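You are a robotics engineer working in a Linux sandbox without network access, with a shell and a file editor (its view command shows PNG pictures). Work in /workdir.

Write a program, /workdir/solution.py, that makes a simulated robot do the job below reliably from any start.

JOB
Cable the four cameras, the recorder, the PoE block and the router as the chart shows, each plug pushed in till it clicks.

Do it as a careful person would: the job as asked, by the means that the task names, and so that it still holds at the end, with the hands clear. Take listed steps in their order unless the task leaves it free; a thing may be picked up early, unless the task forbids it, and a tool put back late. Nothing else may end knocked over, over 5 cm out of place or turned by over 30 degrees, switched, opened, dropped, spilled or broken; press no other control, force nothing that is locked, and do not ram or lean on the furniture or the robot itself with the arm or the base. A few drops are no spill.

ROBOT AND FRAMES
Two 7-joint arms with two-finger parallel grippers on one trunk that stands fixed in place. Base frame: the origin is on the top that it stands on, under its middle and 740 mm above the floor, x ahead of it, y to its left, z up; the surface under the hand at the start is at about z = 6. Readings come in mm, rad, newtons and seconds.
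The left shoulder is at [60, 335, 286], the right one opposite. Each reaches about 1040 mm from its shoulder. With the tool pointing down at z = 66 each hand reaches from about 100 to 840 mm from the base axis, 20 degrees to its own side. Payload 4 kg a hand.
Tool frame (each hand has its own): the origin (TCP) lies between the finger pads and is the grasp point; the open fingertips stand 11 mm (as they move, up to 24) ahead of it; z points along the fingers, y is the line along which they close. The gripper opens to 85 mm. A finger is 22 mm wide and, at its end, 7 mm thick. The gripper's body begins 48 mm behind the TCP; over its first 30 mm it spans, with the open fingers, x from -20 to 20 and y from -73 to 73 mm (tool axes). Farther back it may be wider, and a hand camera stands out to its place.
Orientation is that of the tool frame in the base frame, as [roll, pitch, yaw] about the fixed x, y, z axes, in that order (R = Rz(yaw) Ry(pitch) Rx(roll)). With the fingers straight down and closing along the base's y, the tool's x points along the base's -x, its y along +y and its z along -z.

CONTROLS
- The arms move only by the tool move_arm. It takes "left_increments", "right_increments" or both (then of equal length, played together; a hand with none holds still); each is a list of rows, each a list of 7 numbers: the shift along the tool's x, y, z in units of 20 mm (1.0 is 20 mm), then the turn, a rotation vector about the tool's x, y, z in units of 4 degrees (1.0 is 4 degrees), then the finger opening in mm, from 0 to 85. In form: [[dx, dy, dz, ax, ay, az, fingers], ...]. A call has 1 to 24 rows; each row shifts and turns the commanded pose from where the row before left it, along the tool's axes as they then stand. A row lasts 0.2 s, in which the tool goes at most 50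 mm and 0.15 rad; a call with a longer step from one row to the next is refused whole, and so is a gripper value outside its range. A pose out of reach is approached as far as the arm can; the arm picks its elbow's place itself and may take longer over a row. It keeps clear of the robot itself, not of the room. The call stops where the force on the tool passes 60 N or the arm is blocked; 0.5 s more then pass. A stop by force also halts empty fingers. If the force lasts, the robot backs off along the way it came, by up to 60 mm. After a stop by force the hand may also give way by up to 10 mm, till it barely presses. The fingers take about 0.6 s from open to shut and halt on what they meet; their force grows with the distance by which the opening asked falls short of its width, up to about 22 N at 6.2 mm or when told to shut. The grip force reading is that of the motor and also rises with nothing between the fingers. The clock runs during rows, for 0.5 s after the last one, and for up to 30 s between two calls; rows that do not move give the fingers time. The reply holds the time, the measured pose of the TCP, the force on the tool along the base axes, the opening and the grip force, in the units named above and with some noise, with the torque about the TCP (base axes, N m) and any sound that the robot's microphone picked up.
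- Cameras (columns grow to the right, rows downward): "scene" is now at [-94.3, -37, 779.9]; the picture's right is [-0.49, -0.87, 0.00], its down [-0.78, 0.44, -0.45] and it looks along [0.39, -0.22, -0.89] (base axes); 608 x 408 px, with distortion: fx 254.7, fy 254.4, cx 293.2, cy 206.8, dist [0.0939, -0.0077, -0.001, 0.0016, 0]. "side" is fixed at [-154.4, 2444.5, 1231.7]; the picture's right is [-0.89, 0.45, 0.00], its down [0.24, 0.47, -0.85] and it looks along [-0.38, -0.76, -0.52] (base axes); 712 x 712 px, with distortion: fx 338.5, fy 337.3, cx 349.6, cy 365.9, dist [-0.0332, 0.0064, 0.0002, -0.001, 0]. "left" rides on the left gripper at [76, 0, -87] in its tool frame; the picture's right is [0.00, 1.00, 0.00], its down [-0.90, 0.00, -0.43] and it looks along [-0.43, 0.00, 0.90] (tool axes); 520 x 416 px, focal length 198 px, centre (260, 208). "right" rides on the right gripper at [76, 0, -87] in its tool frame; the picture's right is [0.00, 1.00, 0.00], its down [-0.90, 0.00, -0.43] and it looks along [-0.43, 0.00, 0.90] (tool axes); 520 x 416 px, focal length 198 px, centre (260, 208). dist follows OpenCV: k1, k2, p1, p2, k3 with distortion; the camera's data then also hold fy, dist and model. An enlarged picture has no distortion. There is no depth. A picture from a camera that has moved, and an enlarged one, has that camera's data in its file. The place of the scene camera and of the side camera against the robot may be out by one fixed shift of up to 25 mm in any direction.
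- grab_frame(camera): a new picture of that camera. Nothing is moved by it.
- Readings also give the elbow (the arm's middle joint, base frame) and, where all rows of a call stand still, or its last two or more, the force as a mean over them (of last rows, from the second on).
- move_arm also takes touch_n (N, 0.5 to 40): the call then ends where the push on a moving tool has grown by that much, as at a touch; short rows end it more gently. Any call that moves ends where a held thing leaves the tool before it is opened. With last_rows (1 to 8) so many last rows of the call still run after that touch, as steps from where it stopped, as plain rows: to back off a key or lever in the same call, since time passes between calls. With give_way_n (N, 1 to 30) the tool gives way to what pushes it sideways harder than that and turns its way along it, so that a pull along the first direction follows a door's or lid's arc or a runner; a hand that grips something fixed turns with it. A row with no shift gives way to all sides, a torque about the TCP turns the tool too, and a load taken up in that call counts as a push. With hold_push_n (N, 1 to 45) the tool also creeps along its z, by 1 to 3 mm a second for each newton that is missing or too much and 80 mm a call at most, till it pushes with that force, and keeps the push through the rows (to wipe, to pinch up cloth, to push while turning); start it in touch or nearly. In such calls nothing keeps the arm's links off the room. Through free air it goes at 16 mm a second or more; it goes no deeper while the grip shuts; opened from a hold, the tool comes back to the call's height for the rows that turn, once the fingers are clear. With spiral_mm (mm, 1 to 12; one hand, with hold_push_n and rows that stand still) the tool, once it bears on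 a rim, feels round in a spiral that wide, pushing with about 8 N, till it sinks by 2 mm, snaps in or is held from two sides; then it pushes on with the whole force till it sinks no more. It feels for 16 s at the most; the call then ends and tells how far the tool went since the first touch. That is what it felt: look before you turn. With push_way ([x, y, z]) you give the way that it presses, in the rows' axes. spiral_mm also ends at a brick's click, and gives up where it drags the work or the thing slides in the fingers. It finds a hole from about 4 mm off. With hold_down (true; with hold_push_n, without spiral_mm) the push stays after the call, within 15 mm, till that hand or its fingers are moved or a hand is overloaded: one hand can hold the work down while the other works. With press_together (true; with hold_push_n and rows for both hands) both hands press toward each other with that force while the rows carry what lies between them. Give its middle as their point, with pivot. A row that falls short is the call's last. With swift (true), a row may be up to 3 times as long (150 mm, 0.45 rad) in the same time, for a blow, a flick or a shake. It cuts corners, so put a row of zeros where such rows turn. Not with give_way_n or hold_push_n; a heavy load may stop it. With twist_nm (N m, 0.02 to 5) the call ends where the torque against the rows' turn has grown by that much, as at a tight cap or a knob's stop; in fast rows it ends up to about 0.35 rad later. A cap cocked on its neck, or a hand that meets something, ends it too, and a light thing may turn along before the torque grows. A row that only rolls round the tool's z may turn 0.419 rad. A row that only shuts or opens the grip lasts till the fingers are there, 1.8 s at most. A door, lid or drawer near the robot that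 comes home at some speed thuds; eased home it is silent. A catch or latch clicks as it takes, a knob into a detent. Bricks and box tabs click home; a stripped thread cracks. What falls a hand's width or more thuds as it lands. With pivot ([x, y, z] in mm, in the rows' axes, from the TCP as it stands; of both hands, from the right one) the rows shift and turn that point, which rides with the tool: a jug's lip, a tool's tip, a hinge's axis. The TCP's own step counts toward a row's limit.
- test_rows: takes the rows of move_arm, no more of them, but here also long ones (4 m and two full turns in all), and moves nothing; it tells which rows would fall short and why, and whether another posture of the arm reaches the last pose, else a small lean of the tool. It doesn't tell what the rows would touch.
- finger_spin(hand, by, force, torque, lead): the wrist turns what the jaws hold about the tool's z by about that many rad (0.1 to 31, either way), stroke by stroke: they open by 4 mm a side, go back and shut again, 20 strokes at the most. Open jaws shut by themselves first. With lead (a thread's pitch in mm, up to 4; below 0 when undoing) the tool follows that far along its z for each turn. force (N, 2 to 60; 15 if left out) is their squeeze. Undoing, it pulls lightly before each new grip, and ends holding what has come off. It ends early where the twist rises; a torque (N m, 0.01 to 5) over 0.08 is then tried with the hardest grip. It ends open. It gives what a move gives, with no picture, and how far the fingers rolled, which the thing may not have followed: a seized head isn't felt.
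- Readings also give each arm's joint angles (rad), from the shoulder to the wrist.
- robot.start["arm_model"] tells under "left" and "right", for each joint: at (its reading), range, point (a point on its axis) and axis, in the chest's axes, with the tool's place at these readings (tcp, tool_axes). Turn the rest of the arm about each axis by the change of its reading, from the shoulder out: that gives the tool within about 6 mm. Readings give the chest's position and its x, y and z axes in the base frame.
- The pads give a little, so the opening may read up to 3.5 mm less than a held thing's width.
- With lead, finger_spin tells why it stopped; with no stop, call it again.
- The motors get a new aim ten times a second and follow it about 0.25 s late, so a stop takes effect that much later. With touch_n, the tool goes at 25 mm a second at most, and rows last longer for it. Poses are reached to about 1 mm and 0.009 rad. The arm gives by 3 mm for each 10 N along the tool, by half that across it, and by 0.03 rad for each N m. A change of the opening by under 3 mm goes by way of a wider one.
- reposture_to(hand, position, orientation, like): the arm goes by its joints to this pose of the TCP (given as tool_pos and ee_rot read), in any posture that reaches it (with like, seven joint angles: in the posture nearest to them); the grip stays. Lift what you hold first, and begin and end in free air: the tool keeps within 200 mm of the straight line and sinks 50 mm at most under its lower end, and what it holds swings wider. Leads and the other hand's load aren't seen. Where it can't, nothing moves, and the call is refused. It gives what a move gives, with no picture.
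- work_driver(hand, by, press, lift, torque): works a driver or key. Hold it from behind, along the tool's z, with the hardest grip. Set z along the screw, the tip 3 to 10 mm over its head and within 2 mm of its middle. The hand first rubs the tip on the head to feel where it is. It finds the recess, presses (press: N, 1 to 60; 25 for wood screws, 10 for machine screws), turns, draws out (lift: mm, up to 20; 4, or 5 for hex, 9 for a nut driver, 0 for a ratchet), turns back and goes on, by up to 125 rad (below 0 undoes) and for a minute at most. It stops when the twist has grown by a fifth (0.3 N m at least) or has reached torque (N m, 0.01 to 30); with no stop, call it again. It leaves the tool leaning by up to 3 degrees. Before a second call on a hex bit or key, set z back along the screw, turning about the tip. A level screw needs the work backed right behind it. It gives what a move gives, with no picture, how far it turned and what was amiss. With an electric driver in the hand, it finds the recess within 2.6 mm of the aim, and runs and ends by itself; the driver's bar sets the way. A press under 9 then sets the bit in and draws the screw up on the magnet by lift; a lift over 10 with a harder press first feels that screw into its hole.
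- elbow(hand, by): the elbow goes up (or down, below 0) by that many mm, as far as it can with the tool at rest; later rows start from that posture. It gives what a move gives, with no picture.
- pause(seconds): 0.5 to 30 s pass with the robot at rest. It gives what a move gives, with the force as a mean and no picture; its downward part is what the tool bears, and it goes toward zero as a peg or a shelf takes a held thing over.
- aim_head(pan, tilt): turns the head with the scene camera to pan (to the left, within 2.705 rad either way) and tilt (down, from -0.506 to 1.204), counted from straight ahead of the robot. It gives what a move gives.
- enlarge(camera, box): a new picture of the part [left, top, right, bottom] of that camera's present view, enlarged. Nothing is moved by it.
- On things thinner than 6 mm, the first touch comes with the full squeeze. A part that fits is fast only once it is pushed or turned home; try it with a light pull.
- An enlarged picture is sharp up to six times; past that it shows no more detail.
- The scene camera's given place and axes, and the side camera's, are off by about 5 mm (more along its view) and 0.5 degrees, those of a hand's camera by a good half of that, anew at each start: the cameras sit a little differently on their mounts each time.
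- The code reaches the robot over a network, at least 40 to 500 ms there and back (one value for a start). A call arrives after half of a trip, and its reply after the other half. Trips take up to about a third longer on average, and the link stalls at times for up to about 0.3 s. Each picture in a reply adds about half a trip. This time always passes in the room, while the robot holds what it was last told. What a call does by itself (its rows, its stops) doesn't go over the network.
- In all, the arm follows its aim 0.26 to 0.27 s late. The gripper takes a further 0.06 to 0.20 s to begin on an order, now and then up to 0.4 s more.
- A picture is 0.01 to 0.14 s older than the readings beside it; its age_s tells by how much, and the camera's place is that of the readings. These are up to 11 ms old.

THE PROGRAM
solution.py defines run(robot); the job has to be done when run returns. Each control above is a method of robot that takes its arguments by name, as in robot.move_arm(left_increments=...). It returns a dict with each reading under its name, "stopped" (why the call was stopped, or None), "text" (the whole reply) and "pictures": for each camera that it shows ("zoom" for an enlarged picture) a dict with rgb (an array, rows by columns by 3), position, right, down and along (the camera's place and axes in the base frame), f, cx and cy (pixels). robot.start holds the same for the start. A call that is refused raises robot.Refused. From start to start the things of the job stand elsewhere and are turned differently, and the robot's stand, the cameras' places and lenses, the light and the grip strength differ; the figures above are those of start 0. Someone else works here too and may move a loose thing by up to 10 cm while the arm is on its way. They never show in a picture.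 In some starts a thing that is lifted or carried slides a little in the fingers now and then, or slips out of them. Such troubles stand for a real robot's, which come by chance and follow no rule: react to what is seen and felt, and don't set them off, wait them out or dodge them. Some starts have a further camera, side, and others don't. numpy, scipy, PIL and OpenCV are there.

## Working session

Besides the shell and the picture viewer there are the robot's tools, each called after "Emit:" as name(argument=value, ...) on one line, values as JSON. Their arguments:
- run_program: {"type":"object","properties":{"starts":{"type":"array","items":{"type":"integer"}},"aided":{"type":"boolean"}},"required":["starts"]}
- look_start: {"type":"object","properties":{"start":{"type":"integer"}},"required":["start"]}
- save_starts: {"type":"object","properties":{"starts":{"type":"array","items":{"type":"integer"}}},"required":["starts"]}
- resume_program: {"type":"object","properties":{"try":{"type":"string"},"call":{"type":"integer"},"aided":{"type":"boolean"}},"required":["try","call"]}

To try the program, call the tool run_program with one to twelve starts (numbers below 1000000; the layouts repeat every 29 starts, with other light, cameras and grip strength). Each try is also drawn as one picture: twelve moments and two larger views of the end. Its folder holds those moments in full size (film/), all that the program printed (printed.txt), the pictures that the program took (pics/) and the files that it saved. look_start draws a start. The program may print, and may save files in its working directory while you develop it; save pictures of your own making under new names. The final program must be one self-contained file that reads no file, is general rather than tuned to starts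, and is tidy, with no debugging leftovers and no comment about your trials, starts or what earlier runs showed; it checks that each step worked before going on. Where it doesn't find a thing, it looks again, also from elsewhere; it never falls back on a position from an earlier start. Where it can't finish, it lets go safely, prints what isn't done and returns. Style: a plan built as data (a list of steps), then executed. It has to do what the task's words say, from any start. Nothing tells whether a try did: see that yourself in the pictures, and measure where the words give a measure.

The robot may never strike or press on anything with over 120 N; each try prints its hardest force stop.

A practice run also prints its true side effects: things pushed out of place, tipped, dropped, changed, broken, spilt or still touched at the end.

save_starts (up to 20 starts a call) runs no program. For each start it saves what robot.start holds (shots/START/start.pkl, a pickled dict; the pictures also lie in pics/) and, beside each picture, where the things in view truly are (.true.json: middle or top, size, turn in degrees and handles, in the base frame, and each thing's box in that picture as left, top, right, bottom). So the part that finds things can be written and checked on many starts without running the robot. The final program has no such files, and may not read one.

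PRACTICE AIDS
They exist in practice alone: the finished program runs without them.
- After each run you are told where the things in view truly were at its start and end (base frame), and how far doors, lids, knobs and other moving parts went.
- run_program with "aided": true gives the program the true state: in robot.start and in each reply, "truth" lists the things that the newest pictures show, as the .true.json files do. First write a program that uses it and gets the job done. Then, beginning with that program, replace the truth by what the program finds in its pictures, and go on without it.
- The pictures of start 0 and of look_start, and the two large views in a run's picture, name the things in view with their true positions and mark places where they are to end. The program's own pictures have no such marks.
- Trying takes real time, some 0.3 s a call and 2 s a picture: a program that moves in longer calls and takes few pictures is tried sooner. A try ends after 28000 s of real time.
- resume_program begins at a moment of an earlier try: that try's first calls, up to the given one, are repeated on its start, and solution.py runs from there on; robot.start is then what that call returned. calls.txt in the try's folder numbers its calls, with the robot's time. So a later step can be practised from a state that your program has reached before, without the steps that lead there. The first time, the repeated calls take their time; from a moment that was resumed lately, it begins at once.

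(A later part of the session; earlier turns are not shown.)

```bash
cd /workdir; cat > dev/lib0.py <<'EOF'
import numpy as np, cv2, json, pickle, time
from scipy.spatial.transform import Rotation as Rot
from PIL import Image
DOWN = np.array([[-1.,0,0],[0,1,0],[0,0,-1]])
def rz(a): return Rot.from_euler('z',a,degrees=True).as_matrix()
def ry(a): return Rot.from_euler('y',a,degrees=True).as_matrix()
def rx(a): return Rot.from_euler('x',a,degrees=True).as_matrix()
class B:
    def __init__(s, robot):
        s.r=robot; s.last=robot.start; s.f={'left':s.last['left_opening'],'right':s.last['right_opening']}
        for h in s.f: s.f[h]=min(85,max(0,s.f[h]))
    def pose(s,h):
        return np.array(s.last[h+'_tool_pos'],float), Rot.from_euler('xyz',s.last[h+'_ee_rot']).as_matrix()
    def rows(s,h,p,R,f,step=40,n=None):
        p0,R0=s.pose(h); p=np.array(p,float)
        rv=Rot.from_matrix(R0.T@R).as_rotvec()
        n=n or max(1,int(np.ceil(max(np.linalg.norm(p-p0)/step,np.linalg.norm(rv)/0.13))))
        out=[]
        for i in range(n):
            Ri=R0@Rot.from_rotvec(rv*i/n).as_matrix()
            out.append([*(Ri.T@(p-p0)/n/20),*(np.degrees(rv/n)/4),f])
        return [[float(x) for x in r] for r in out]
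    def go(s,h,p,R,f=None,step=40,still=0,n=None,**kw):
        if f is not None: s.f[h]=f
        rows=s.rows(h,p,R,s.f[h],step,n)+[[0,0,0,0,0,0,s.f[h]]]*still
        for i in range(0,len(rows),24):
            s.last=s.r.move_arm(**{h+'_increments':rows[i:i+24]},**kw)
            if s.last['stopped']: break
        q,Q=s.pose(h)
        print('go',h,np.round(p,1),'->',q,'rot err %.2f'%np.degrees(Rot.from_matrix(Q.T@R).magnitude()),'F',s.last[h+'_contact_force'],'open',s.last[h+'_opening'],s.last[h+'_grasp_force'],'t',s.last['time'],s.last['stopped'])
        return s.last
    def zoom(s,h,P,k,name):
        p,R=s.pose(h); c=p+R@[76,0,-87]; d=R.T@(np.array(P)-c)
        al=np.array([-.43,0,.9028]);dn=np.array([-.9028,0,-.43])
        u=260+198.2*d[1]/(d@al); v=208+198.2*(d@dn)/(d@al)
        w,hh=260/k,208/k
        u=np.clip(u,w,520-w); v=np.clip(v,hh,416-hh)
        o=s.r.enlarge(camera=h,box=[int(u-w),int(v-hh),int(u+w),int(v+hh)])
        z=o['pictures']['zoom']; pickle.dump(z,open(name+'.pkl','wb')); Image.fromarray(z['rgb']).save(name+'.png')
        return z
EOF
cat dev/lib0.py > solution.py; cat >> solution.py <<'EOF'
def run(robot):
    b=B(robot); t=time.time()
    o=b.go('right',[400,-250,250],ry(-50)@DOWN)
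    print(o['text']); print(o.keys(), o['pictures'].keys(), time.time()-t)
    z=b.zoom('right',[680,-250,200],2,'chart'); print({k:(v if k!='rgb' else v.shape) for k,v in z.items()}, time.time()-t)
    b.go('left',[400,200,250],DOWN)
    for n,y in [('rec',-70),('rou',-230),('poe',-330),('domeD',-430)]:
        b.go('right',[400,y,70],ry(-15)@DOWN)
        z=b.zoom('right',[450,y,15],2.5,n)
        print(time.time()-t)
    b.go('right',[400,-300,200],DOWN)
    b.go('left',[420,215,80],ry(-15)@DOWN)
    b.zoom('left',[460,215,15],3,'domeA')
    b.go('left',[420,100,90],ry(-15)@DOWN)
    b.zoom('left',[500,100,15],3,'socks')
    o=b.go('left',[360,128,60],DOWN)
    b.zoom('left',[341,128,5],4,'plug')
    o=b.go('left',[341,128,60],rz(-70)@DOWN)
    b.zoom('left',[341,128,5],6,'plugside')
    print(json.dumps(o.get('truth'))[:3000])
EOF
```

```text
(no output)
```

Emit:
run_program(starts=[0], aided=true)

```text
start 0: the program ran to its end; ended at 28 s after 20 calls; force stops 0; side effects: none; picture: runs/003_start0/film.png
truly, at the start (base frame, mm): white patch lead middle [246.0, 79.0, 3.0]; first white patch plug middle [341.0, 128.0, 5.0], turned -88.0 degrees; second white patch plug middle [344.0, 36.0, 5.0], turned -88.0 degrees; red patch lead middle [193.0, -157.0, 4.0]; first red patch plug middle [294.0, -128.0, 5.0], turned -100.0 degrees; second red patch plug middle [281.0, -215.0, 12.0], turned -98.0 degrees; orange patch lead middle [152.0, 144.0, 5.0]; first orange patch plug middle [245.0, 199.0, 5.0], turned -84.0 degrees; second orange patch plug middle [252.0, 105.0, 5.0], turned -85.0 degrees; black patch lead middle [238.0, -410.0, 3.0]; first black patch plug middle [343.0, -423.0, 5.0], turned -123.0 degrees; second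 black patch plug middle [294.0, -501.0, 5.0], turned -123.0 degrees; purple patch lead middle [226.0, -43.0, 3.0]; first purple patch plug middle [327.0, -11.0, 5.0], turned -98.0 degrees; second purple patch plug middle [314.0, -102.0, 5.0], turned -98.0 degrees; pink patch lead middle [221.0, -271.0, 3.0]
truly, at the end (base frame, mm): white patch lead middle [246.0, 79.0, 3.0]; first white patch plug middle [341.0, 128.0, 5.0], turned -88.0 degrees; second white patch plug middle [344.0, 36.0, 5.0], turned -88.0 degrees; red patch lead middle [193.0, -157.0, 4.0]; first red patch plug middle [294.0, -128.0, 5.0], turned -100.0 degrees; second red patch plug middle [281.0, -215.0, 12.0], turned -98.0 degrees; orange patch lead middle [152.0, 144.0, 5.0]; first orange patch plug middle [245.0, 199.0, 5.0], turned -84.0 degrees; second orange patch plug middle [252.0, 105.0, 5.0], turned -85.0 degrees; black patch lead middle [238.0, -410.0, 3.0]; first black patch plug middle [343.0, -423.0, 5.0], turned -123.0 degrees; second black patch plug middle [294.0, -501.0, 5.0], turned -123.0 degrees; purple patch lead middle [226.0, -43.0, 3.0]; first purple patch plug middle [327.0, -11.0, 5.0], turned -98.0 degrees; second purple patch plug middle [314.0, -102.0, 5.0], turned -98.0 degrees; pink patch lead middle [221.0, -271.0, 3.0]
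: [246.0, 79.0, 3.0], "corners": [[201.0, 112.0, 3.0], [203.0, 44.0, 3.0], [322.0, 36.0, 5.0], [320.0, 128.0, 5.0]], "top_z": 5.0}, {"name": "first white patch plug", "centre": [341.0, 128.0, 5.0], "size": [13.0, 10.0, 45.0], "yaw": -88.0, "tilt": 90, "foot_top_z": [0.0, 10.0]}, {"name": "second white patch plug", "centre": [344.0, 36.0, 5.0], "size": [13.0, 10.0, 45.0], "yaw": -88.0, "tilt": 90, "foot_top_z": [0.0, 10.0]}, {"name": "red patch lead", "centre": [193.0, -157.0, 4.0], "corners": [[144.0, -184.0, 3.0], [260.0, -212.0, 10.0], [274.0, -124.0, 5.0], [154.0, -116.0, 3.0]], "top_z": 10.0}, {"name": "first red patch plug", "centre": [294.0, -128.0, 5.0], "size": [13.0, 10.0, 45.0], "yaw": -100.0, "tilt": 90, "foot_top_z": [0.0, 10.0]}, {"name": "second red patch plug", "centre": [281.0, -215.0, 12.0], "size": [13.0, 10.0, 45.0], "yaw": -98.0, "tilt": 94, "foot_top_z": [5.0, 19.0]}, {"name": "orange patch lead", "centre": [152.0, 144.0, 5.0], "corners": [[106.0, 174.0, 3.0], [111.0, 106.0, 4.0], [230.0, 104.0, 6.0], [223.0, 197.0, 5.0]], "top_z": 8.0}, {"name": "first orange patch plug", "centre": [245.0, 199.0, 5.0], "size": [13.0, 10.0, 45.0], "yaw": -84.0, "tilt": 90, "foot_top_z": [0.0, 10.0]}, {"name": "second orange patch plug", "centre": [252.0, 105.0, 5.0], "size": [13.0, 10.0, 45.0], "yaw": -85.0, "tilt": 86, "foot_top_z": [-2.0, 12.0]}, {"name": "black patch lead", "centre": [238.0, -410.0, 3.0], "corners": [[182.0, -415.0, 3.0], [276.0, -489.0, 5.0], [326.0, -412.0, 5.0], [219.0, -357.0, 3.0]], "top_z": 5.0}, {"name": "first black patch plug", "centre": [343.0, -423.0, 5.0], "size": [13.0, 10.0, 45.0], "yaw": -123.0, "tilt": 90, "foot_top_z": [0.0, 10.0]}, {"name": "second black patch plug", "centre": [294.0, -501.0, 5.0], "size": [13.0, 10.0, 45.0], "yaw":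 -123.0, "tilt": 90, "foot_top_z": [0.0, 10.0]}, {"name": "purple patch lead", "centre": [226.0, -43.0, 3.0], "corners": [[177.0, -71.0, 3.0], [293.0, -99.0, 5.0], [306.0, -8.0, 5.0], [186.0, -3.0, 3.0]], "top_z": 5.0}, {"name": "first purple patch plug", "centre": [327.0, -11.0, 5.0], "size": [13.0, 10.0, 45.0], "yaw": -98.0, "tilt": 90, "foot_top_z": [0.0, 10.0]}, {"name": "second purple patch plug", "centre": [314.0, -102.0, 5.0], "size": [13.0, 10.0, 45.0], "yaw": -98.0, "tilt": 90, "foot_top_z": [0.0, 10.0]}, {"name": "pink patch lead", "centre": [221.0, -271.0, 3.0], "corners": [[170.0, -249.0, 3.0], [187.0, -316.0, 3.0], [305.0, -300.0, 5.0], [282.0, -204.0, 5.0]], "top_z": 5.0}]
```

```bash
cd /workdir; ls runs/003_start0 runs/003_start0/*/; cut -c1-400 runs/003_start0/printed.txt | head -60; cat runs/003_start0/calls.txt | cut -c1-150 | head -8
cat > dev/mont.py <<'EOF'
import sys
from PIL import Image
# usage: mont.py out cols scale rot files...
out,cols,sc,rot=sys.argv[1],int(sys.argv[2]),float(sys.argv[3]),int(sys.argv[4])
from PIL import ImageDraw
import os
ims=[]
for f in sys.argv[5:]:
    i=Image.open(f).convert('RGB').rotate(rot,expand=True); i=i.resize((int(i.width*sc),int(i.height*sc)),Image.LANCZOS)
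    ImageDraw.Draw(i).text((3,3),os.path.basename(f)[:-4],fill=(255,255,0)); ims.append(i)
w=max(i.width for i in ims);h=max(i.height for i in ims)
W=Image.new('RGB',(w*cols,h*((len(ims)+cols-1)//cols)))
for j,i in enumerate(ims): W.paste(i,((j%cols)*w,(j//cols)*h))
W.save(out); print(W.size)
EOF
```

```text
runs/003_start0:
calls.txt
chart.pkl
chart.png
domeA.pkl
domeA.png
domeD.pkl
domeD.png
film
film.png
pics
plug.pkl
plug.png
plugside.pkl
plugside.png
poe.pkl
poe.png
printed.txt
rec.pkl
rec.png
rou.pkl
rou.png
socks.pkl
socks.png
solution.py

runs/003_start0/film/:
00_0s.png
01_5s.png
02_5s.png
03_11s.png
04_11s.png
05_17s.png
06_17s.png
07_22s.png
08_22s.png
09_28s.png
10_28s.png
11_28s.png

runs/003_start0/pics/:
000_left.json
000_left.png
000_right.json
000_right.png
000_scene.json
000_scene.png
000_side.json
000_side.png
002_zoom.json
002_zoom.png
006_zoom.json
006_zoom.png
008_zoom.json
008_zoom.png
011_zoom.json
011_zoom.png
013_zoom.json
013_zoom.png
017_zoom.json
017_zoom.png
019_zoom.json
019_zoom.png
022_zoom.json
022_zoom.png
025_zoom.json
025_zoom.png
go right [ 400 -250  250] -> [ 407.6 -248.4  255. ] rot err 3.72 F [0.1, -0.2, -0.4] open 85.1 0.1 t 3.2 None
time: 3.2
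left_tool_pos: [435.3, 147.9, 262.3]
left_ee_rot: [3.142, 0.0, -3.141]
left_contact_force: [-0.4, 0.1, -0.4]
left_ft_torque: [-0.01, -0.02, -0.04]
left_opening: 85.0
left_grasp_force: 0.0
left_joint angles: [0.024, 0.361, -0.586, 1.632, 0.211, 1.213, 2.485]
left_elbow: [207.2, 334.4, 678.9]
right_tool_pos: [407.6, -248.4, 255.0]
right_ee_rot: [3.136, 0.808, 3.134]
right_contact_force: [0.1, -0.2, -0.4]
right_ft_torque: [-0.05, 0.03, 0.0]
right_opening: 85.1
right_grasp_force: 0.1
right_joint angles: [-1.009, 0.456, -1.979, 2.531, 1.559, 0.997, 1.124]
right_elbow: [141.8, -494.1, 666.0]
right hand out of reach, approached as far as the arm can: row 7 (row 7: joint 4 at its end (1 is at the shoulder); short by 9.0 mm and 0.07 rad)
right joints allow a turn about the tool's z of: [4.189, -1.92]
chest position: [0.1, 0.0, 285.8]
chest axes: [[1.0, 0.0, 0.0], [0.0, 1.0, 0.0], [0.0, 0.0, 1.0]]
head pan, tilt: [-0.513, 1.108]
dict_keys(['stopped', 'text', 'time', 'left_tool_pos', 'left_ee_rot', 'left_contact_force', 'left_ft_torque', 'left_opening', 'left_grasp_force', 'left_joint angles', 'left_elbow', 'right_tool_pos', 'right_ee_rot', 'right_contact_force', 'right_ft_torque', 'right_opening', 'right_grasp_force', 'right_joint angles', 'right_elbow', 'right hand out of reach, approached as far as the arm can', "right 
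{'position': array([ 292.3, -247.8,  260.5]), 'right': array([0.0021, 1.    , 0.0021]), 'down': array([ 0.3139, -0.0026,  0.9494]), 'along': array([ 0.9494, -0.0014, -0.3139]), 'f': 396.4, 'cx': 262.0, 'cy': 144.0, 'age_s': 0.015, 'rgb': (416, 520, 3)} 3.57635235786438
go left [400 200 250] -> [399.9 202.2 252.5] rot err 0.26 F [0.0, -0.3, -0.1] open 85.0 0.1 t 5.1 None
go right [400 -70  70] -> [397.5 -68.7  69. ] rot err 0.35 F [0.0, -0.4, 0.6] open 85.1 0.1 t 7.6 None
8.48070478439331
go right [ 400 -230   70] -> [ 401.2 -231.1   69.2] rot err 0.24 F [-0.1, 0.1, 0.5] open 85.1 0.1 t 10.0 None
11.665796518325806
go right [ 400 -330   70] -> [ 398.8 -306.4   71.7] rot err 1.40 F [-0.6, -0.2, 0.8] open 85.1 0.1 t 13.0 stopped in row 3 (right hand): the arm was blocked (upper arm on something outside); the commanded pose is now the measured one
14.296698808670044
go right [ 400 -430   70] -> [ 398.9 -327.7   71.1] rot err 1.66 F [0.2, -0.2, -0.8] open 85.1 0.1 t 14.8 stopped in row 3 (right hand): the arm was blocked (upper arm on something outside); the commanded pose is now the measured one
16.52455163002014
go right [ 400 -300  200] -> [ 399.  -318.8   82.9] rot err 14.62 F [-0.3, 0.4, 0.1] open 85.1 0.0 t 16.6 stopped in row 2 (right hand): the arm was blocked (upper arm on something outside); the commanded pose is now the measured one
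go left [420 215  80] -> [420.3 214.7  79.3] rot err 0.04 F [0.3, 0.2, 0.8] open 85.0 0.0 t 18.7 None
go left [420 100  90] -> [421.3 102.5  90.1] rot err 0.04 F [-0.2, 0.3, 0.7] open 85.0 0.1 t 21.5 None
go left [360 128  60] -> [359.6 127.3  60. ] rot err 0.15 F [0.6, -0.6, -1.3] open 85.0 0.1 t 24.3 None
go left [341 128  60] -> [340.  126.3  60.8] rot err 0.09 F [-0.2, -0.5, 0.7] open 85.0 0.2 t 27.7 None
[{"name": "white patch lead", "centre": [246.0, 79.0, 3.0], "corners": [[201.0, 112.0, 3.0], [203.0, 44.0, 3.0], [322.0, 36.0, 5.0], [320.0, 128.0, 5.0]], "top_z": 5.0}, {"name": "first white patch plug", "centre": [341.0, 128.0, 5.0], "size": [13.0, 10.0, 45.0], "yaw": -88.0, "tilt": 90, "foot_top_z": [0.0, 10.0]}, {"name": "second white patch plug", "centre": [344.0, 36.0, 5.0], "size": [13.0, 1
1 3.2 s move_arm
2 3.5 s enlarge
3 5.1 s move_arm
4 7.6 s move_arm
5 7.9 s enlarge
6 10.0 s move_arm
7 10.3 s enlarge
8 13.0 s move_arm
```

```bash
cd /workdir/runs/003_start0; python3 ../../dev/mont.py ../../v/a.png 3 1.2 180 chart.png rec.png rou.png poe.png domeA.png socks.png plug.png plugside.png domeD.png
```

```text
(1872, 1497)
```

View /workdir/v/a.png

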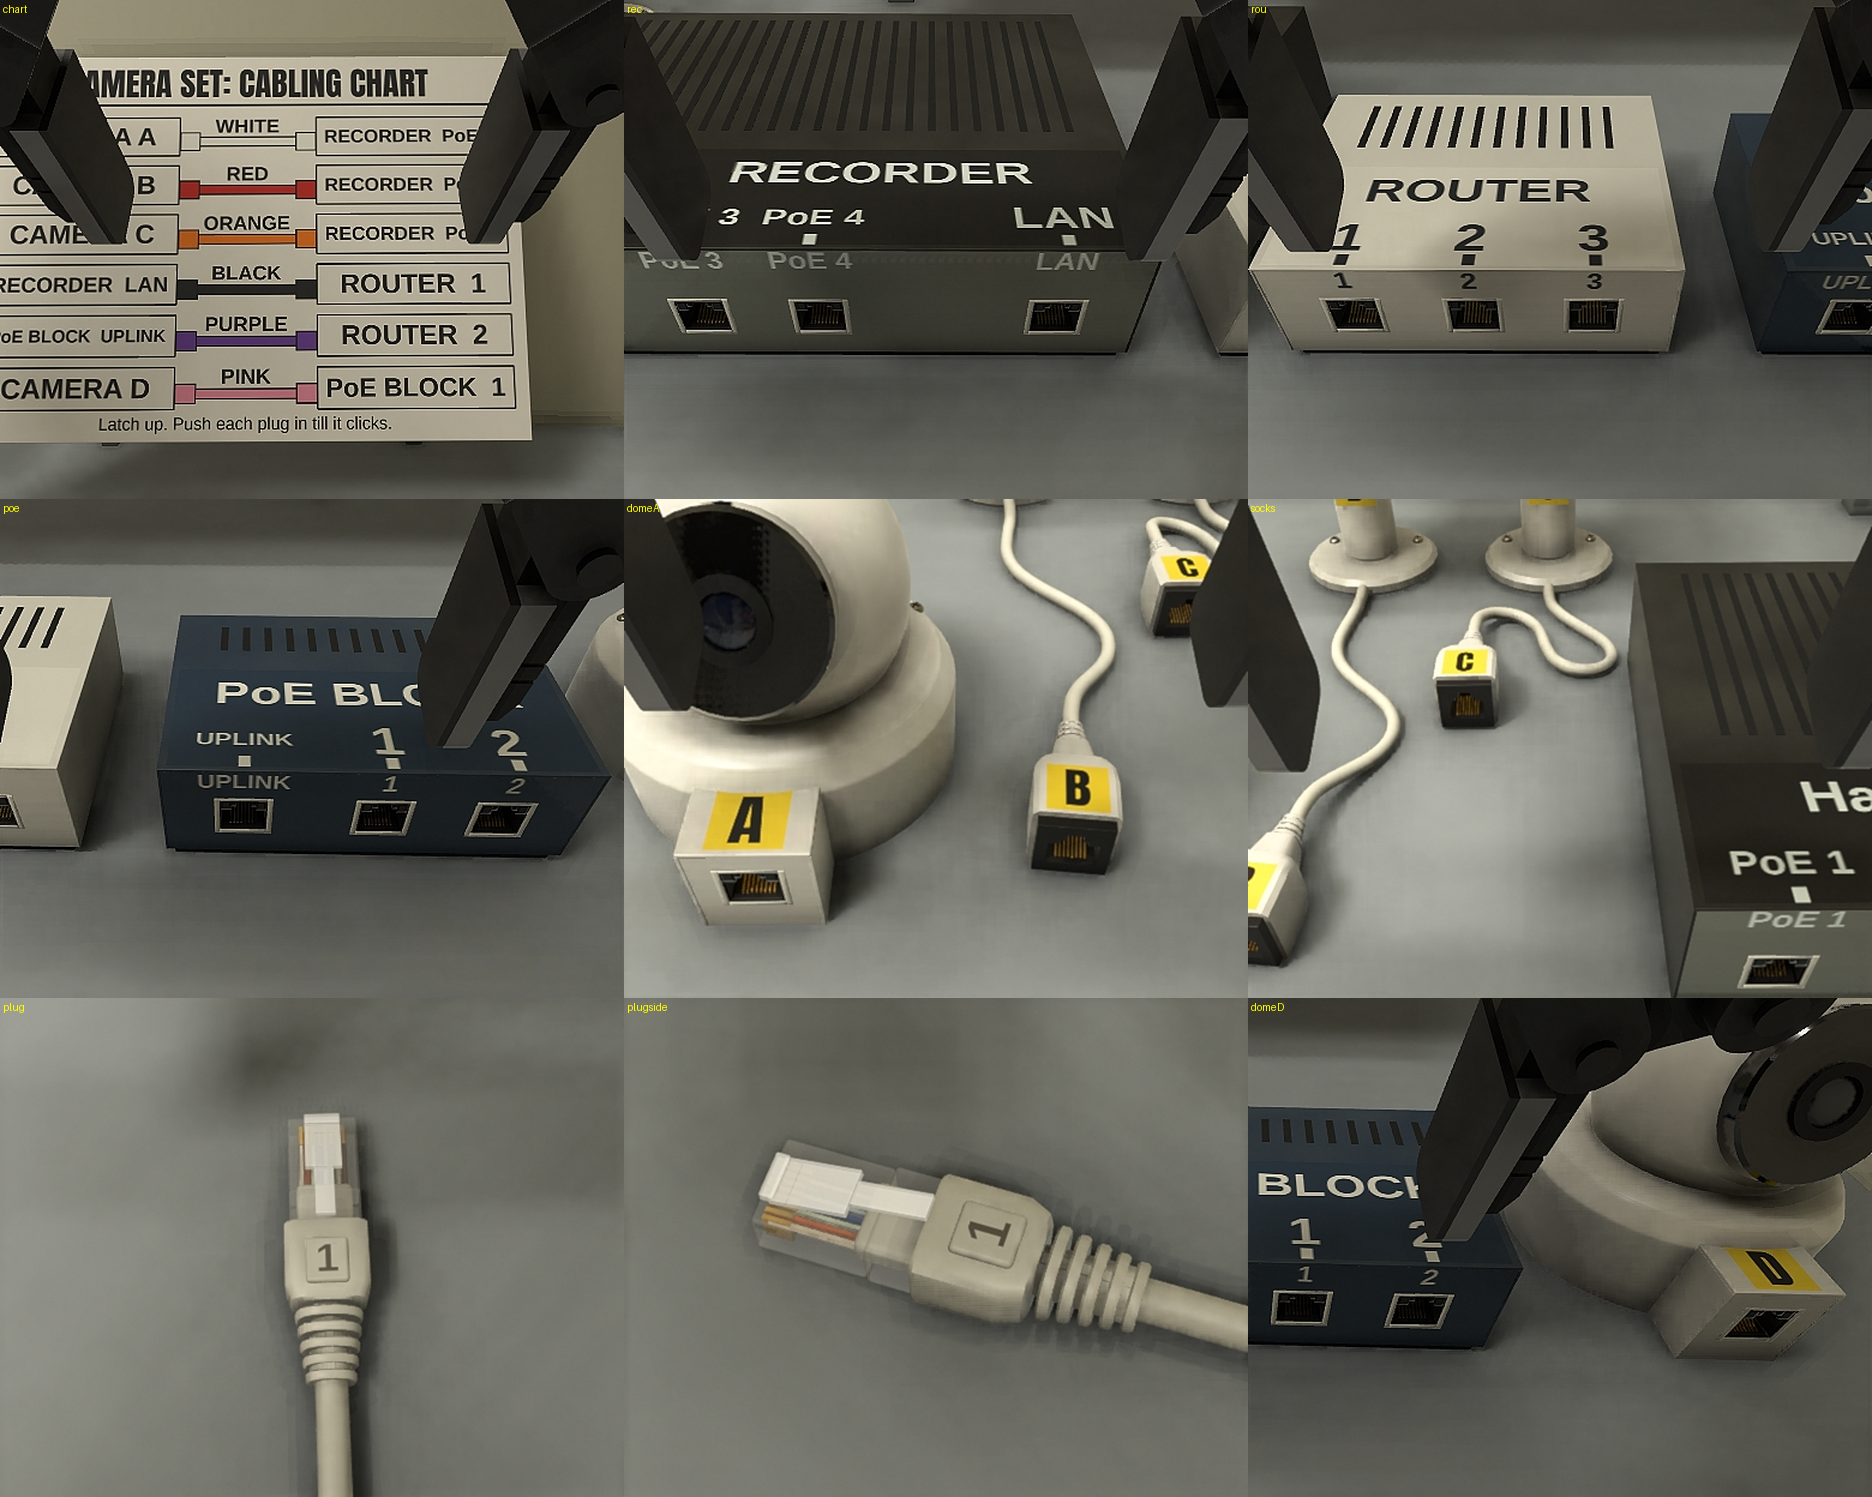

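View /workdir/runs/003_start0/film.png

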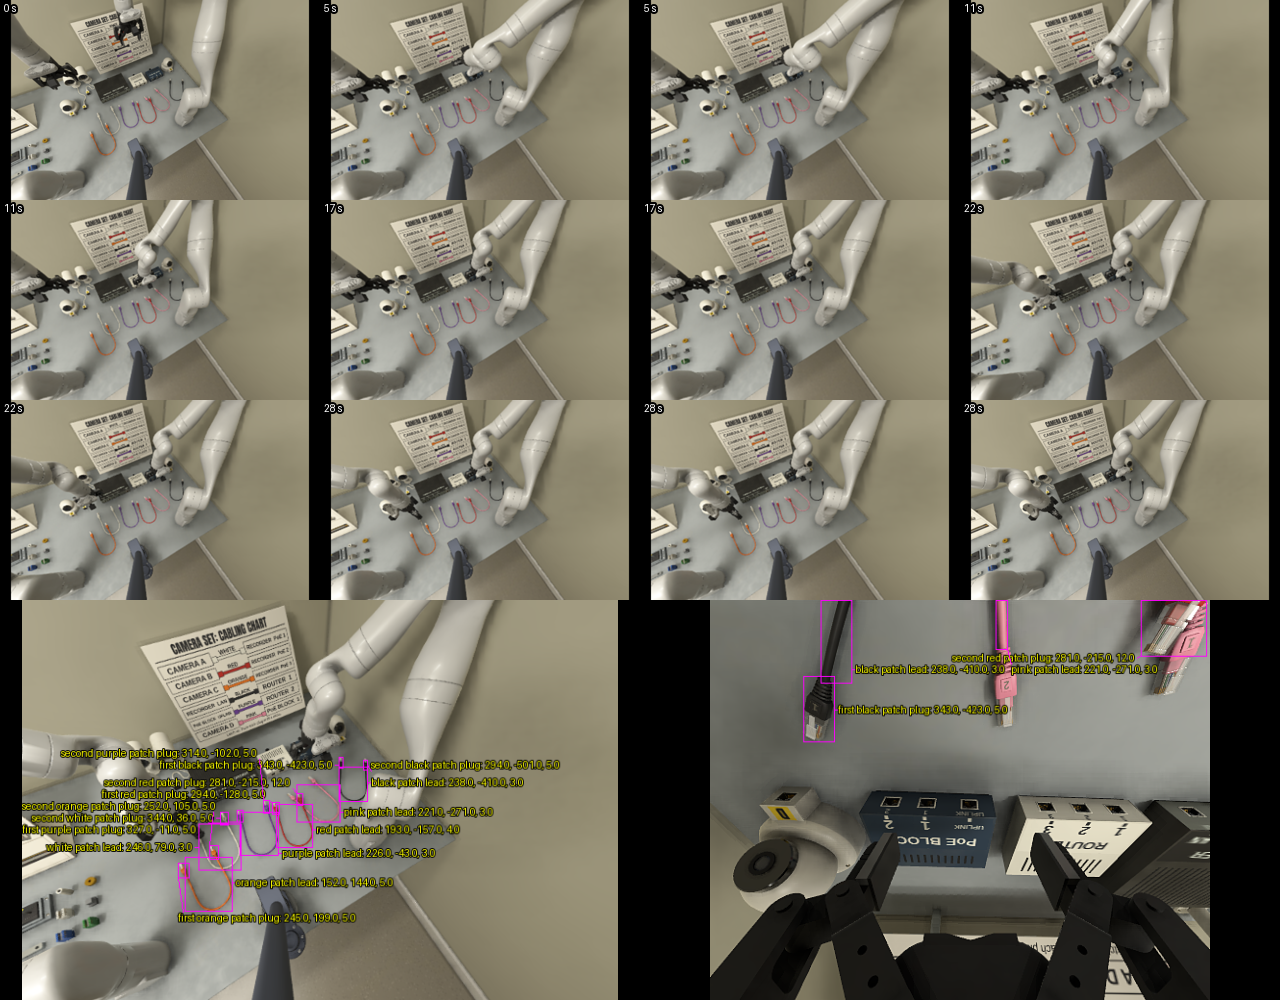

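```bash
cd /workdir; python3 - <<'EOF'
s=open('dev/lib0.py').read()
s=s.replace("s.last['time'],s.last['stopped'])","s.last['time'],s.last['stopped'],'elb',s.last[h+'_elbow'],[v for k,v in s.last.items() if 'reach' in k or 'sound' in k or 'heard' in k])")
s=s.replace("z=o['pictures']['zoom'];","z=o['pictures']['zoom']; z['tool']=s.pose(h); z['truth']=o.get('truth'); z['open']=s.last[h+'_opening'];")
s+='''    def up(s,h):
        s.last=s.r.elbow(hand=h,by=200); print('elbow',h,s.last[h+'_elbow'],s.last[h+'_joint angles'],s.last['time'],s.last['text'][-250:] if 0 else '')
    def aim(s,h,P,R,d,k,name,f=None):
        al=np.array([-.43,0,.9028]); a=np.radians(12); v=np.cos(a)*al-np.sin(a)*np.array([-.9028,0,-.43])
        c=np.array(P)-R@v*d
        s.go(h,c-R@[76,0,-87],R,f,still=2)
        return s.zoom(h,P,k,name)
def tr(o,n):
    for t in o.get('truth') or []:
        if t['name']==n: return t
'''
open('dev/lib0.py','w').write(s)
EOF
cat dev/lib0.py > solution.py; cat >> solution.py <<'EOF'
def run(robot):
    b=B(robot); t=time.time()
    b.up('right'); b.up('left')
    b.go('left',[400,250,250],DOWN)
    i=0
    for P in ([450,-225,20],):
        for yaw,pit,d in [(0,-25,190),(30,-25,190),(-30,-25,190),(0,0,200),(0,-35,200),(70,-5,210),(-70,-5,210),(0,-20,280)]:
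            b.aim('right',P,rz(yaw)@ry(pit)@DOWN,d,3,f'cr{i}'); i+=1
    b.go('right',[400,-330,150],DOWN)
    b.aim('right',[450,-330,20],ry(-25)@DOWN,190,3,'cr8')
    b.aim('right',[450,-430,20],ry(-25)@DOWN,220,4,'cr9')
    b.aim('right',[450,-130,20],ry(-25)@DOWN,190,3,'cr10')
    b.aim('right',[450,-20,20],ry(-25)@DOWN,190,3,'cr11')
    b.aim('right',[530,100,50],rz(50)@ry(-25)@DOWN,330,2.5,'cr12')
    b.go('right',[400,-330,200],DOWN)
    b.aim('left',[540,120,20],DOWN,330,2.5,'cl0')
    b.aim('left',[460,215,20],ry(-25)@DOWN,230,4,'cl1')
    b.aim('left',[460,115,10],ry(-25)@DOWN,200,6,'cl2')
    b.go('left',[400,250,250],DOWN)
    print(time.time()-t)
EOF
```

```text
(no output)
```

Emit:
run_program(starts=[0])

```text
start 0: the program ran to its end; ended at 67 s after 38 calls; force stops 0; side effects: none; picture: runs/004_start0/film.png
truly, at the start (base frame, mm): white patch lead middle [246.0, 79.0, 3.0]; first white patch plug middle [341.0, 128.0, 5.0], turned -88.0 degrees; second white patch plug middle [344.0, 36.0, 5.0], turned -88.0 degrees; red patch lead middle [193.0, -157.0, 4.0]; first red patch plug middle [294.0, -128.0, 5.0], turned -100.0 degrees; second red patch plug middle [281.0, -215.0, 12.0], turned -98.0 degrees; orange patch lead middle [152.0, 144.0, 5.0]; first orange patch plug middle [245.0, 199.0, 5.0], turned -84.0 degrees; second orange patch plug middle [252.0, 105.0, 5.0], turned -85.0 degrees; black patch lead middle [238.0, -410.0, 3.0]; first black patch plug middle [343.0, -423.0, 5.0], turned -123.0 degrees; second black patch plug middle [294.0, -501.0, 5.0], turned -123.0 degrees; purple patch lead middle [226.0, -43.0, 3.0]; first purple patch plug middle [327.0, -11.0, 5.0], turned -98.0 degrees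; second purple patch plug middle [314.0, -102.0, 5.0], turned -98.0 degrees; pink patch lead middle [221.0, -271.0, 3.0]
truly, at the end (base frame, mm): white patch lead middle [246.0, 79.0, 3.0]; first white patch plug middle [341.0, 128.0, 5.0], turned -88.0 degrees; second white patch plug middle [344.0, 36.0, 5.0], turned -88.0 degrees; red patch lead middle [193.0, -157.0, 4.0]; first red patch plug middle [294.0, -128.0, 5.0], turned -100.0 degrees; second red patch plug middle [281.0, -215.0, 12.0], turned -98.0 degrees; orange patch lead middle [152.0, 144.0, 5.0]; first orange patch plug middle [245.0, 199.0, 5.0], turned -84.0 degrees; second orange patch plug middle [252.0, 105.0, 5.0], turned -85.0 degrees; black patch lead middle [238.0, -410.0, 3.0]; first black patch plug middle [343.0, -423.0, 5.0], turned -123.0 degrees; second black patch plug middle [294.0, -501.0, 5.0], turned -123.0 degrees; purple patch lead middle [226.0, -43.0, 3.0]; first purple patch plug middle [327.0, -11.0, 5.0], turned -98.0 degrees; second purple patch plug middle [314.0, -102.0, 5.0], turned -98.0 degrees; pink patch lead middle [221.0, -271.0, 3.0]
0 None elb [127.0, -174.3, 672.5] ['row 5 (row 5: joint 4 at its end (1 is at the shoulder); short by 9.0 mm and 0.07 rad)']
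go right [ 455.7 -209.2  139.1] -> [ 456.9 -209.7  139.3] rot err 0.12 F [0.6, -0.9, 0.9] open 85.1 0.1 t 26.9 None elb [371.1, -534.8, 484.4] []
go right [ 455.7 -240.8  139.1] -> [ 454.8 -240.8  139.4] rot err 0.25 F [0.4, 0.1, 0.7] open 85.1 0.1 t 32.5 None elb [301.7, -440.7, 611.4] []
go right [ 396.8 -225.   197.8] -> [ 396.2 -225.   197. ] rot err 0.19 F [0.4, -0.3, -0.4] open 85.1 0.1 t 36.4 None elb [206.5, -474.6, 653.1] []
go right [ 400 -330  150] -> [ 400.2 -280.2  173.3] rot err 9.94 F [-0.1, 1.0, 0.3] open 85.1 0.1 t 39.1 stopped in row 3 (right hand): the arm was blocked (upper arm on something outside); the commanded pose is now the measured one elb [214.9, -524.6, 623.3] []
go right [ 437.5 -330.   122. ] -> [ 435.7 -330.1  122.2] rot err 0.19 F [0.6, 0.7, 0.2] open 85.1 0.0 t 41.2 None elb [198.8, -495.4, 648.1] []
go right [ 418.8 -430.   145.5] -> [ 428.1 -384.   135.2] rot err 0.45 F [-1.1, 0.1, 0.5] open 85.1 0.1 t 43.2 stopped in row 3 (right hand): the arm was blocked (upper arm on something outside); the commanded pose is now the measured one elb [142.1, -531.2, 643.3] []
go right [ 437.5 -130.   122. ] -> [ 436.2 -129.2  122.9] rot err 0.12 F [-0.3, 0.0, -0.1] open 85.1 0.1 t 46.5 None elb [319.9, -362.5, 610.7] []
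go right [437.5 -20.  122. ] -> [436.7 -21.2 121.9] rot err 0.36 F [-0.2, 0.7, -0.3] open 85.1 0.1 t 48.9 None elb [352.6, -272.8, 585.0] []
go right [466.   23.7 261.6] -> [467.   23.2 260.4] rot err 0.20 F [1.1, -0.3, 0.7] open 85.1 0.1 t 52.1 None elb [361.3, -387.2, 573.5] []
go right [ 400 -330  200] -> [ 415.1 -246.3  212.4] rot err 12.82 F [0.5, -1.1, 0.4] open 85.1 0.1 t 56.1 stopped in row 10 (right hand): the arm was blocked (upper arm on something outside); the commanded pose is now the measured one elb [245.1, -531.0, 606.1] []
go left [539.1 120.  253.9] -> [538.9 119.2 254.6] rot err 0.04 F [-0.3, 0.6, -0.6] open 85.0 0.1 t 58.4 None elb [280.7, 276.4, 642.8] []
go left [422.6 215.  153.3] -> [422.9 216.1 153.2] rot err 0.23 F [-0.1, 0.4, -0.6] open 85.0 0.0 t 61.5 None elb [145.8, 305.7, 697.1] []
go left [441.2 115.  119.9] -> [442.2 115.8 119.8] rot err 0.25 F [-0.1, 0.0, 1.0] open 85.0 0.0 t 63.9 None elb [199.7, 228.7, 670.9] []
go left [400 250 250] -> [401.  250.8 251. ] rot err 0.50 F [-0.6, 0.7, -0.4] open 85.0 0.1 t 66.7 None elb [149.4, 391.7, 691.8] []
76.61916756629944
```

```bash
cd /workdir/runs/004_start0; head -9 printed.txt | cut -c1-250; python3 ../../dev/mont.py ../../v/a.png 4 0.9 180 cr0.png cr1.png cr3.png cr5.png cr8.png cr9.png cr10.png cr11.png cr12.png cl0.png cl1.png cl2.png
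```

```text
elbow right [205.5, -348.1, 676.6] [-0.079, 0.363, -0.445, 1.412, 0.155, 1.4, 2.773] 2.4 
elbow left [188.1, 308.8, 684.0] [0.239, 0.319, -0.281, 1.639, 0.093, 1.197, 2.601] 4.1 
go left [400 250 250] -> [399.5 250.8 250.6] rot err 0.17 F [0.9, 0.5, 0.3] open 85.0 0.1 t 5.7 None elb [130.7, 336.4, 699.8] []
go right [ 437.5 -225.   122. ] -> [ 438.2 -223.3  122.7] rot err 0.25 F [0.2, 0.0, 0.4] open 85.1 0.1 t 8.7 None elb [173.9, -264.4, 684.3] []
go right [ 439.1 -231.3  122. ] -> [ 438.6 -232.5  121.1] rot err 0.21 F [0.2, 0.4, 0.2] open 85.1 0.1 t 11.6 None elb [202.1, -387.9, 673.0] []
go right [ 439.1 -218.7  122. ] -> [ 438.8 -219.3  122.4] rot err 0.32 F [-0.8, -0.2, -0.6] open 85.1 0.0 t 15.4 None elb [167.0, -199.0, 671.7] []
go right [ 479.4 -225.   127.5] -> [ 480.  -225.1  127.5] rot err 0.23 F [0.1, 0.0, 0.1] open 85.1 0.1 t 18.4 None elb [278.6, -349.0, 645.2] []
go right [ 412.4 -225.   124.9] -> [ 420.3 -224.3  125.2] rot err 3.89 F [0.1, -0.5, 0.2] open 85.1 0.1 t 22.0 None elb [127.0, -174.3, 672.5] ['row 5 (row 5: joint 4 at its end (1 is at the shoulder); short by 9.0 mm and 0.07 rad)']
go right [ 455.7 -209.2  139.1] -> [ 456.9 -209.7  139.3] rot err 0.12 F [0.6, -0.9, 0.9] open 85.1 0.1 t 26.9 None elb [371.1, -534.8, 484.4] []
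(1872, 1122)
```

View /workdir/v/a.png

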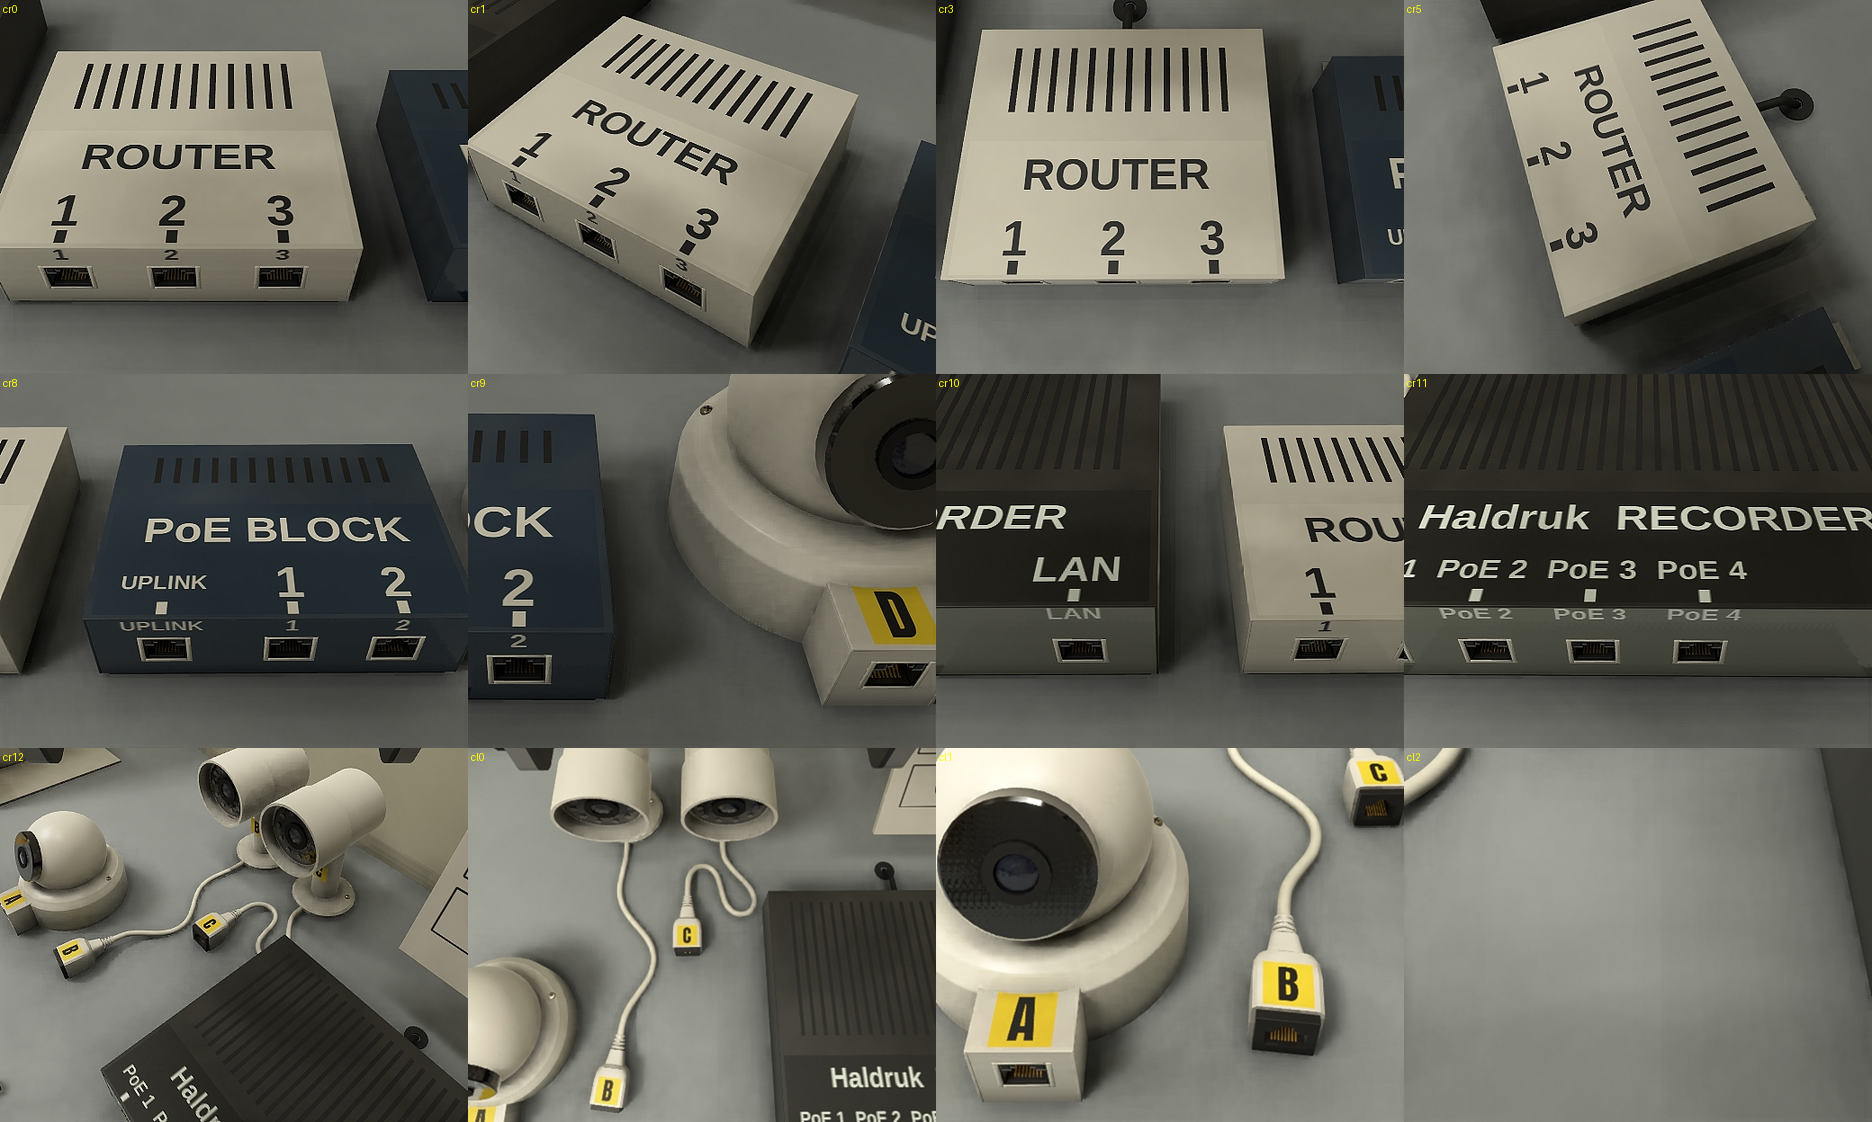

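```bash
cd /workdir; cat > dev/geo.py <<'EOF'
import numpy as np, cv2, pickle
from scipy.spatial.transform import Rotation as Rot
from scipy.optimize import least_squares
from PIL import Image, ImageDraw
def cam(z,cal=None):
    R=np.array([z['right'],z['down'],z['along']],float).T
    U,_,V=np.linalg.svd(R); R=U@V; c=np.array(z['position'],float)
    if cal is not None:
        c=c+R@cal[:3]; R=R@Rot.from_rotvec(np.array(cal[3:6])/1000).as_matrix()
    return c,R
def proj(z,P,cal=None):
    c,R=cam(z,cal); d=(np.asarray(P,float)-c)@R
    return d[...,:2]/d[...,2:]*z['f']+[z['cx']-.5,z['cy']-.5]
def ray(z,uv,cal=None):
    c,R=cam(z,cal); uv=np.asarray(uv,float)
    d=np.concatenate([(uv-[z['cx']-.5,z['cy']-.5])/z['f'],np.ones(uv.shape[:-1]+(1,))],-1)
    return c,d@R.T
def onz(z,uv,h,cal=None):
    c,d=ray(z,uv,cal); return c+d*((h-c[2])/d[...,2:])
def ortho(z,o,ex,ey,nx,ny,res,cal=None):
    i,j=np.meshgrid(np.arange(nx),np.arange(ny))
    P=np.array(o,float)+i[...,None]*res*np.array(ex,float)+j[...,None]*res*np.array(ey,float)
    uv=proj(z,P,cal).astype(np.float32)
    return cv2.remap(z['rgb'],uv[...,0],uv[...,1],cv2.INTER_CUBIC)
def top(z,x1,y1,w,h,zz,res,cal=None):
    return ortho(z,[x1,y1,zz],[0,-1,0],[-1,0,0],int(w/res),int(h/res),res,cal)
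def load(r,n): return pickle.load(open(f'/workdir/runs/{r}/{n}.pkl','rb'))
def grid(im,x0,y0,sx,sy,step):
    I=Image.fromarray(im); d=ImageDraw.Draw(I)
    for v in np.arange(-1000,1000,step):
        u=(v-x0)/sx
        if 0<=u<I.width: d.line([u,0,u,6],fill=(255,0,0)); d.text((u+2,6),'%g'%v,fill=(255,0,0))
        u=(v-y0)/sy
        if 0<=u<I.height: d.line([0,u,6,u],fill=(255,0,0)); d.text((8,u-5),'%g'%v,fill=(255,0,0))
    return np.array(I)
EOF
cat > dev/ba.py <<'EOF'
from geo import *
Z=[load('004_start0',f'cr{i}') for i in range(8)]
# dense alignment of router top in ortho: tracks via LK from view 3
def ot(z,cal,h): return cv2.cvtColor(top(z,545,-165,110,100,h,.2,cal),cv2.COLOR_RGB2GRAY)
cal=np.zeros(6);h=30
for it in range(3):
    O=[ot(z,cal,h) for z in Z]
    m=np.zeros_like(O[0]); m[60:430,70:470]=1
    pts=cv2.goodFeaturesToTrack(O[3],80,.1,12,mask=m,blockSize=7)
    obs=[]
    for k,o in enumerate(O):
        nm=lambda a:np.clip((a.astype(float)-cv2.GaussianBlur(a.astype(float),(0,0),15))/a[150:300,150:400].std()*40+128,0,255).astype(np.uint8)
        sh,_=cv2.phaseCorrelate(nm(O[3])[60:430,70:470].astype(float),nm(o)[60:430,70:470].astype(float))
        q,st,er=cv2.calcOpticalFlowPyrLK(nm(O[3]),nm(o),pts,(pts+np.float32(sh)).astype(np.float32),winSize=(31,31),maxLevel=1,flags=cv2.OPTFLOW_USE_INITIAL_FLOW)
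        q=q[:,0]; P=np.c_[545-q[:,1]*.2,-165-q[:,0]*.2,np.full(len(q),h)]
        obs.append(proj(Z[k],P,cal))
    def res(x):
        G=np.array([onz(z,o,x[6],x[:6])[:,:2] for z,o in zip(Z,obs)])
        return (G-np.median(G,0)).ravel()
    r=least_squares(res,np.r_[cal,h],loss='soft_l1',f_scale=.1); cal=r.x[:6];h=r.x[6]
    print(np.round(r.x,2),np.median(np.abs(r.fun)),np.round(np.median(r.fun.reshape(8,-1,2),1),2).tolist())
np.save('cal4.npy',cal)
EOF
cd dev; python3 ba.py
```

```text
[  0.62 -38.3  191.07 154.15 -27.77  12.4   18.94] 0.7762424228103129 [[1.03, 1.79], [-2.5, 0.09], [0.1, -2.64], [-0.03, -0.17], [-0.6, -0.03], [0.87, -0.11], [-0.05, 0.08], [0.03, 1.61]]/workdir/dev/ba.py:12: RuntimeWarning: divide by zero encountered in divide
  nm=lambda a:np.clip((a.astype(float)-cv2.GaussianBlur(a.astype(float),(0,0),15))/a[150:300,150:400].std()*40+128,0,255).astype(np.uint8)
/workdir/dev/ba.py:12: RuntimeWarning: invalid value encountered in divide
  nm=lambda a:np.clip((a.astype(float)-cv2.GaussianBlur(a.astype(float),(0,0),15))/a[150:300,150:400].std()*40+128,0,255).astype(np.uint8)
/workdir/dev/ba.py:12: RuntimeWarning: invalid value encountered in cast
  nm=lambda a:np.clip((a.astype(float)-cv2.GaussianBlur(a.astype(float),(0,0),15))/a[150:300,150:400].std()*40+128,0,255).astype(np.uint8)
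Traceback (most recent call last):
  File "/workdir/dev/ba.py", line 14, in <module>
    q,st,er=cv2.calcOpticalFlowPyrLK(nm(O[3]),nm(o),pts,(pts+np.float32(sh)).astype(np.float32),winSize=(31,31),maxLevel=1,flags=cv2.OPTFLOW_USE_INITIAL_FLOW)
                                                         ~~~^~~~~~~~~~~~~~~
TypeError: unsupported operand type(s) for +: 'NoneType' and 'float'
```

```bash
cd /workdir/dev; python3 - <<'EOF'
from geo import *
Z=[load('004_start0',f'cr{i}') for i in range(8)]
O=[top(z,545,-165,130,120,30,.4) for z in Z]
Image.fromarray(np.vstack([np.hstack(O[:4]),np.hstack(O[4:])])).save('../v/a.png')
for z in Z: print(z['f'],z['cx'],z['cy'],z['position'],z['tool'][0]+z['tool'][1]@[76,0,-87],z['age_s'])
EOF
```

```text
593.2 267.5 338.2 [ 332.6 -223.6  170. ] [ 332.70952475 -223.60657091  169.78147879] 0.027
593.2 258.5 332.2 [ 346.6 -284.8  167.4] [ 346.85535752 -285.04226813  167.65352441] 0.042
595.8 261.5 337.2 [ 346.7 -167.   169.2] [ 347.00669406 -167.03068599  169.164386  ] 0.027
593.2 261.5 338.2 [ 403.7 -224.7  214.5] [ 404.00098827 -224.68839901  214.49988966] 0.035
592.4 263.0 332.0 [ 310.2 -224.3  160.2] [ 310.27809661 -224.16266634  160.41593267] 0.021
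592.4 257.0 335.0 [ 428.1 -287.7  219.5] [ 428.30572367 -287.82348027  219.45041604] 0.038
593.2 258.5 335.2 [ 426.6 -162.3  219.7] [ 426.78624255 -162.4660211   219.54996659] 0.016
593.2 261.5 335.2 [ 294.6 -224.6  252.3] [ 294.86441043 -224.92149608  252.46252901] 0.041
```

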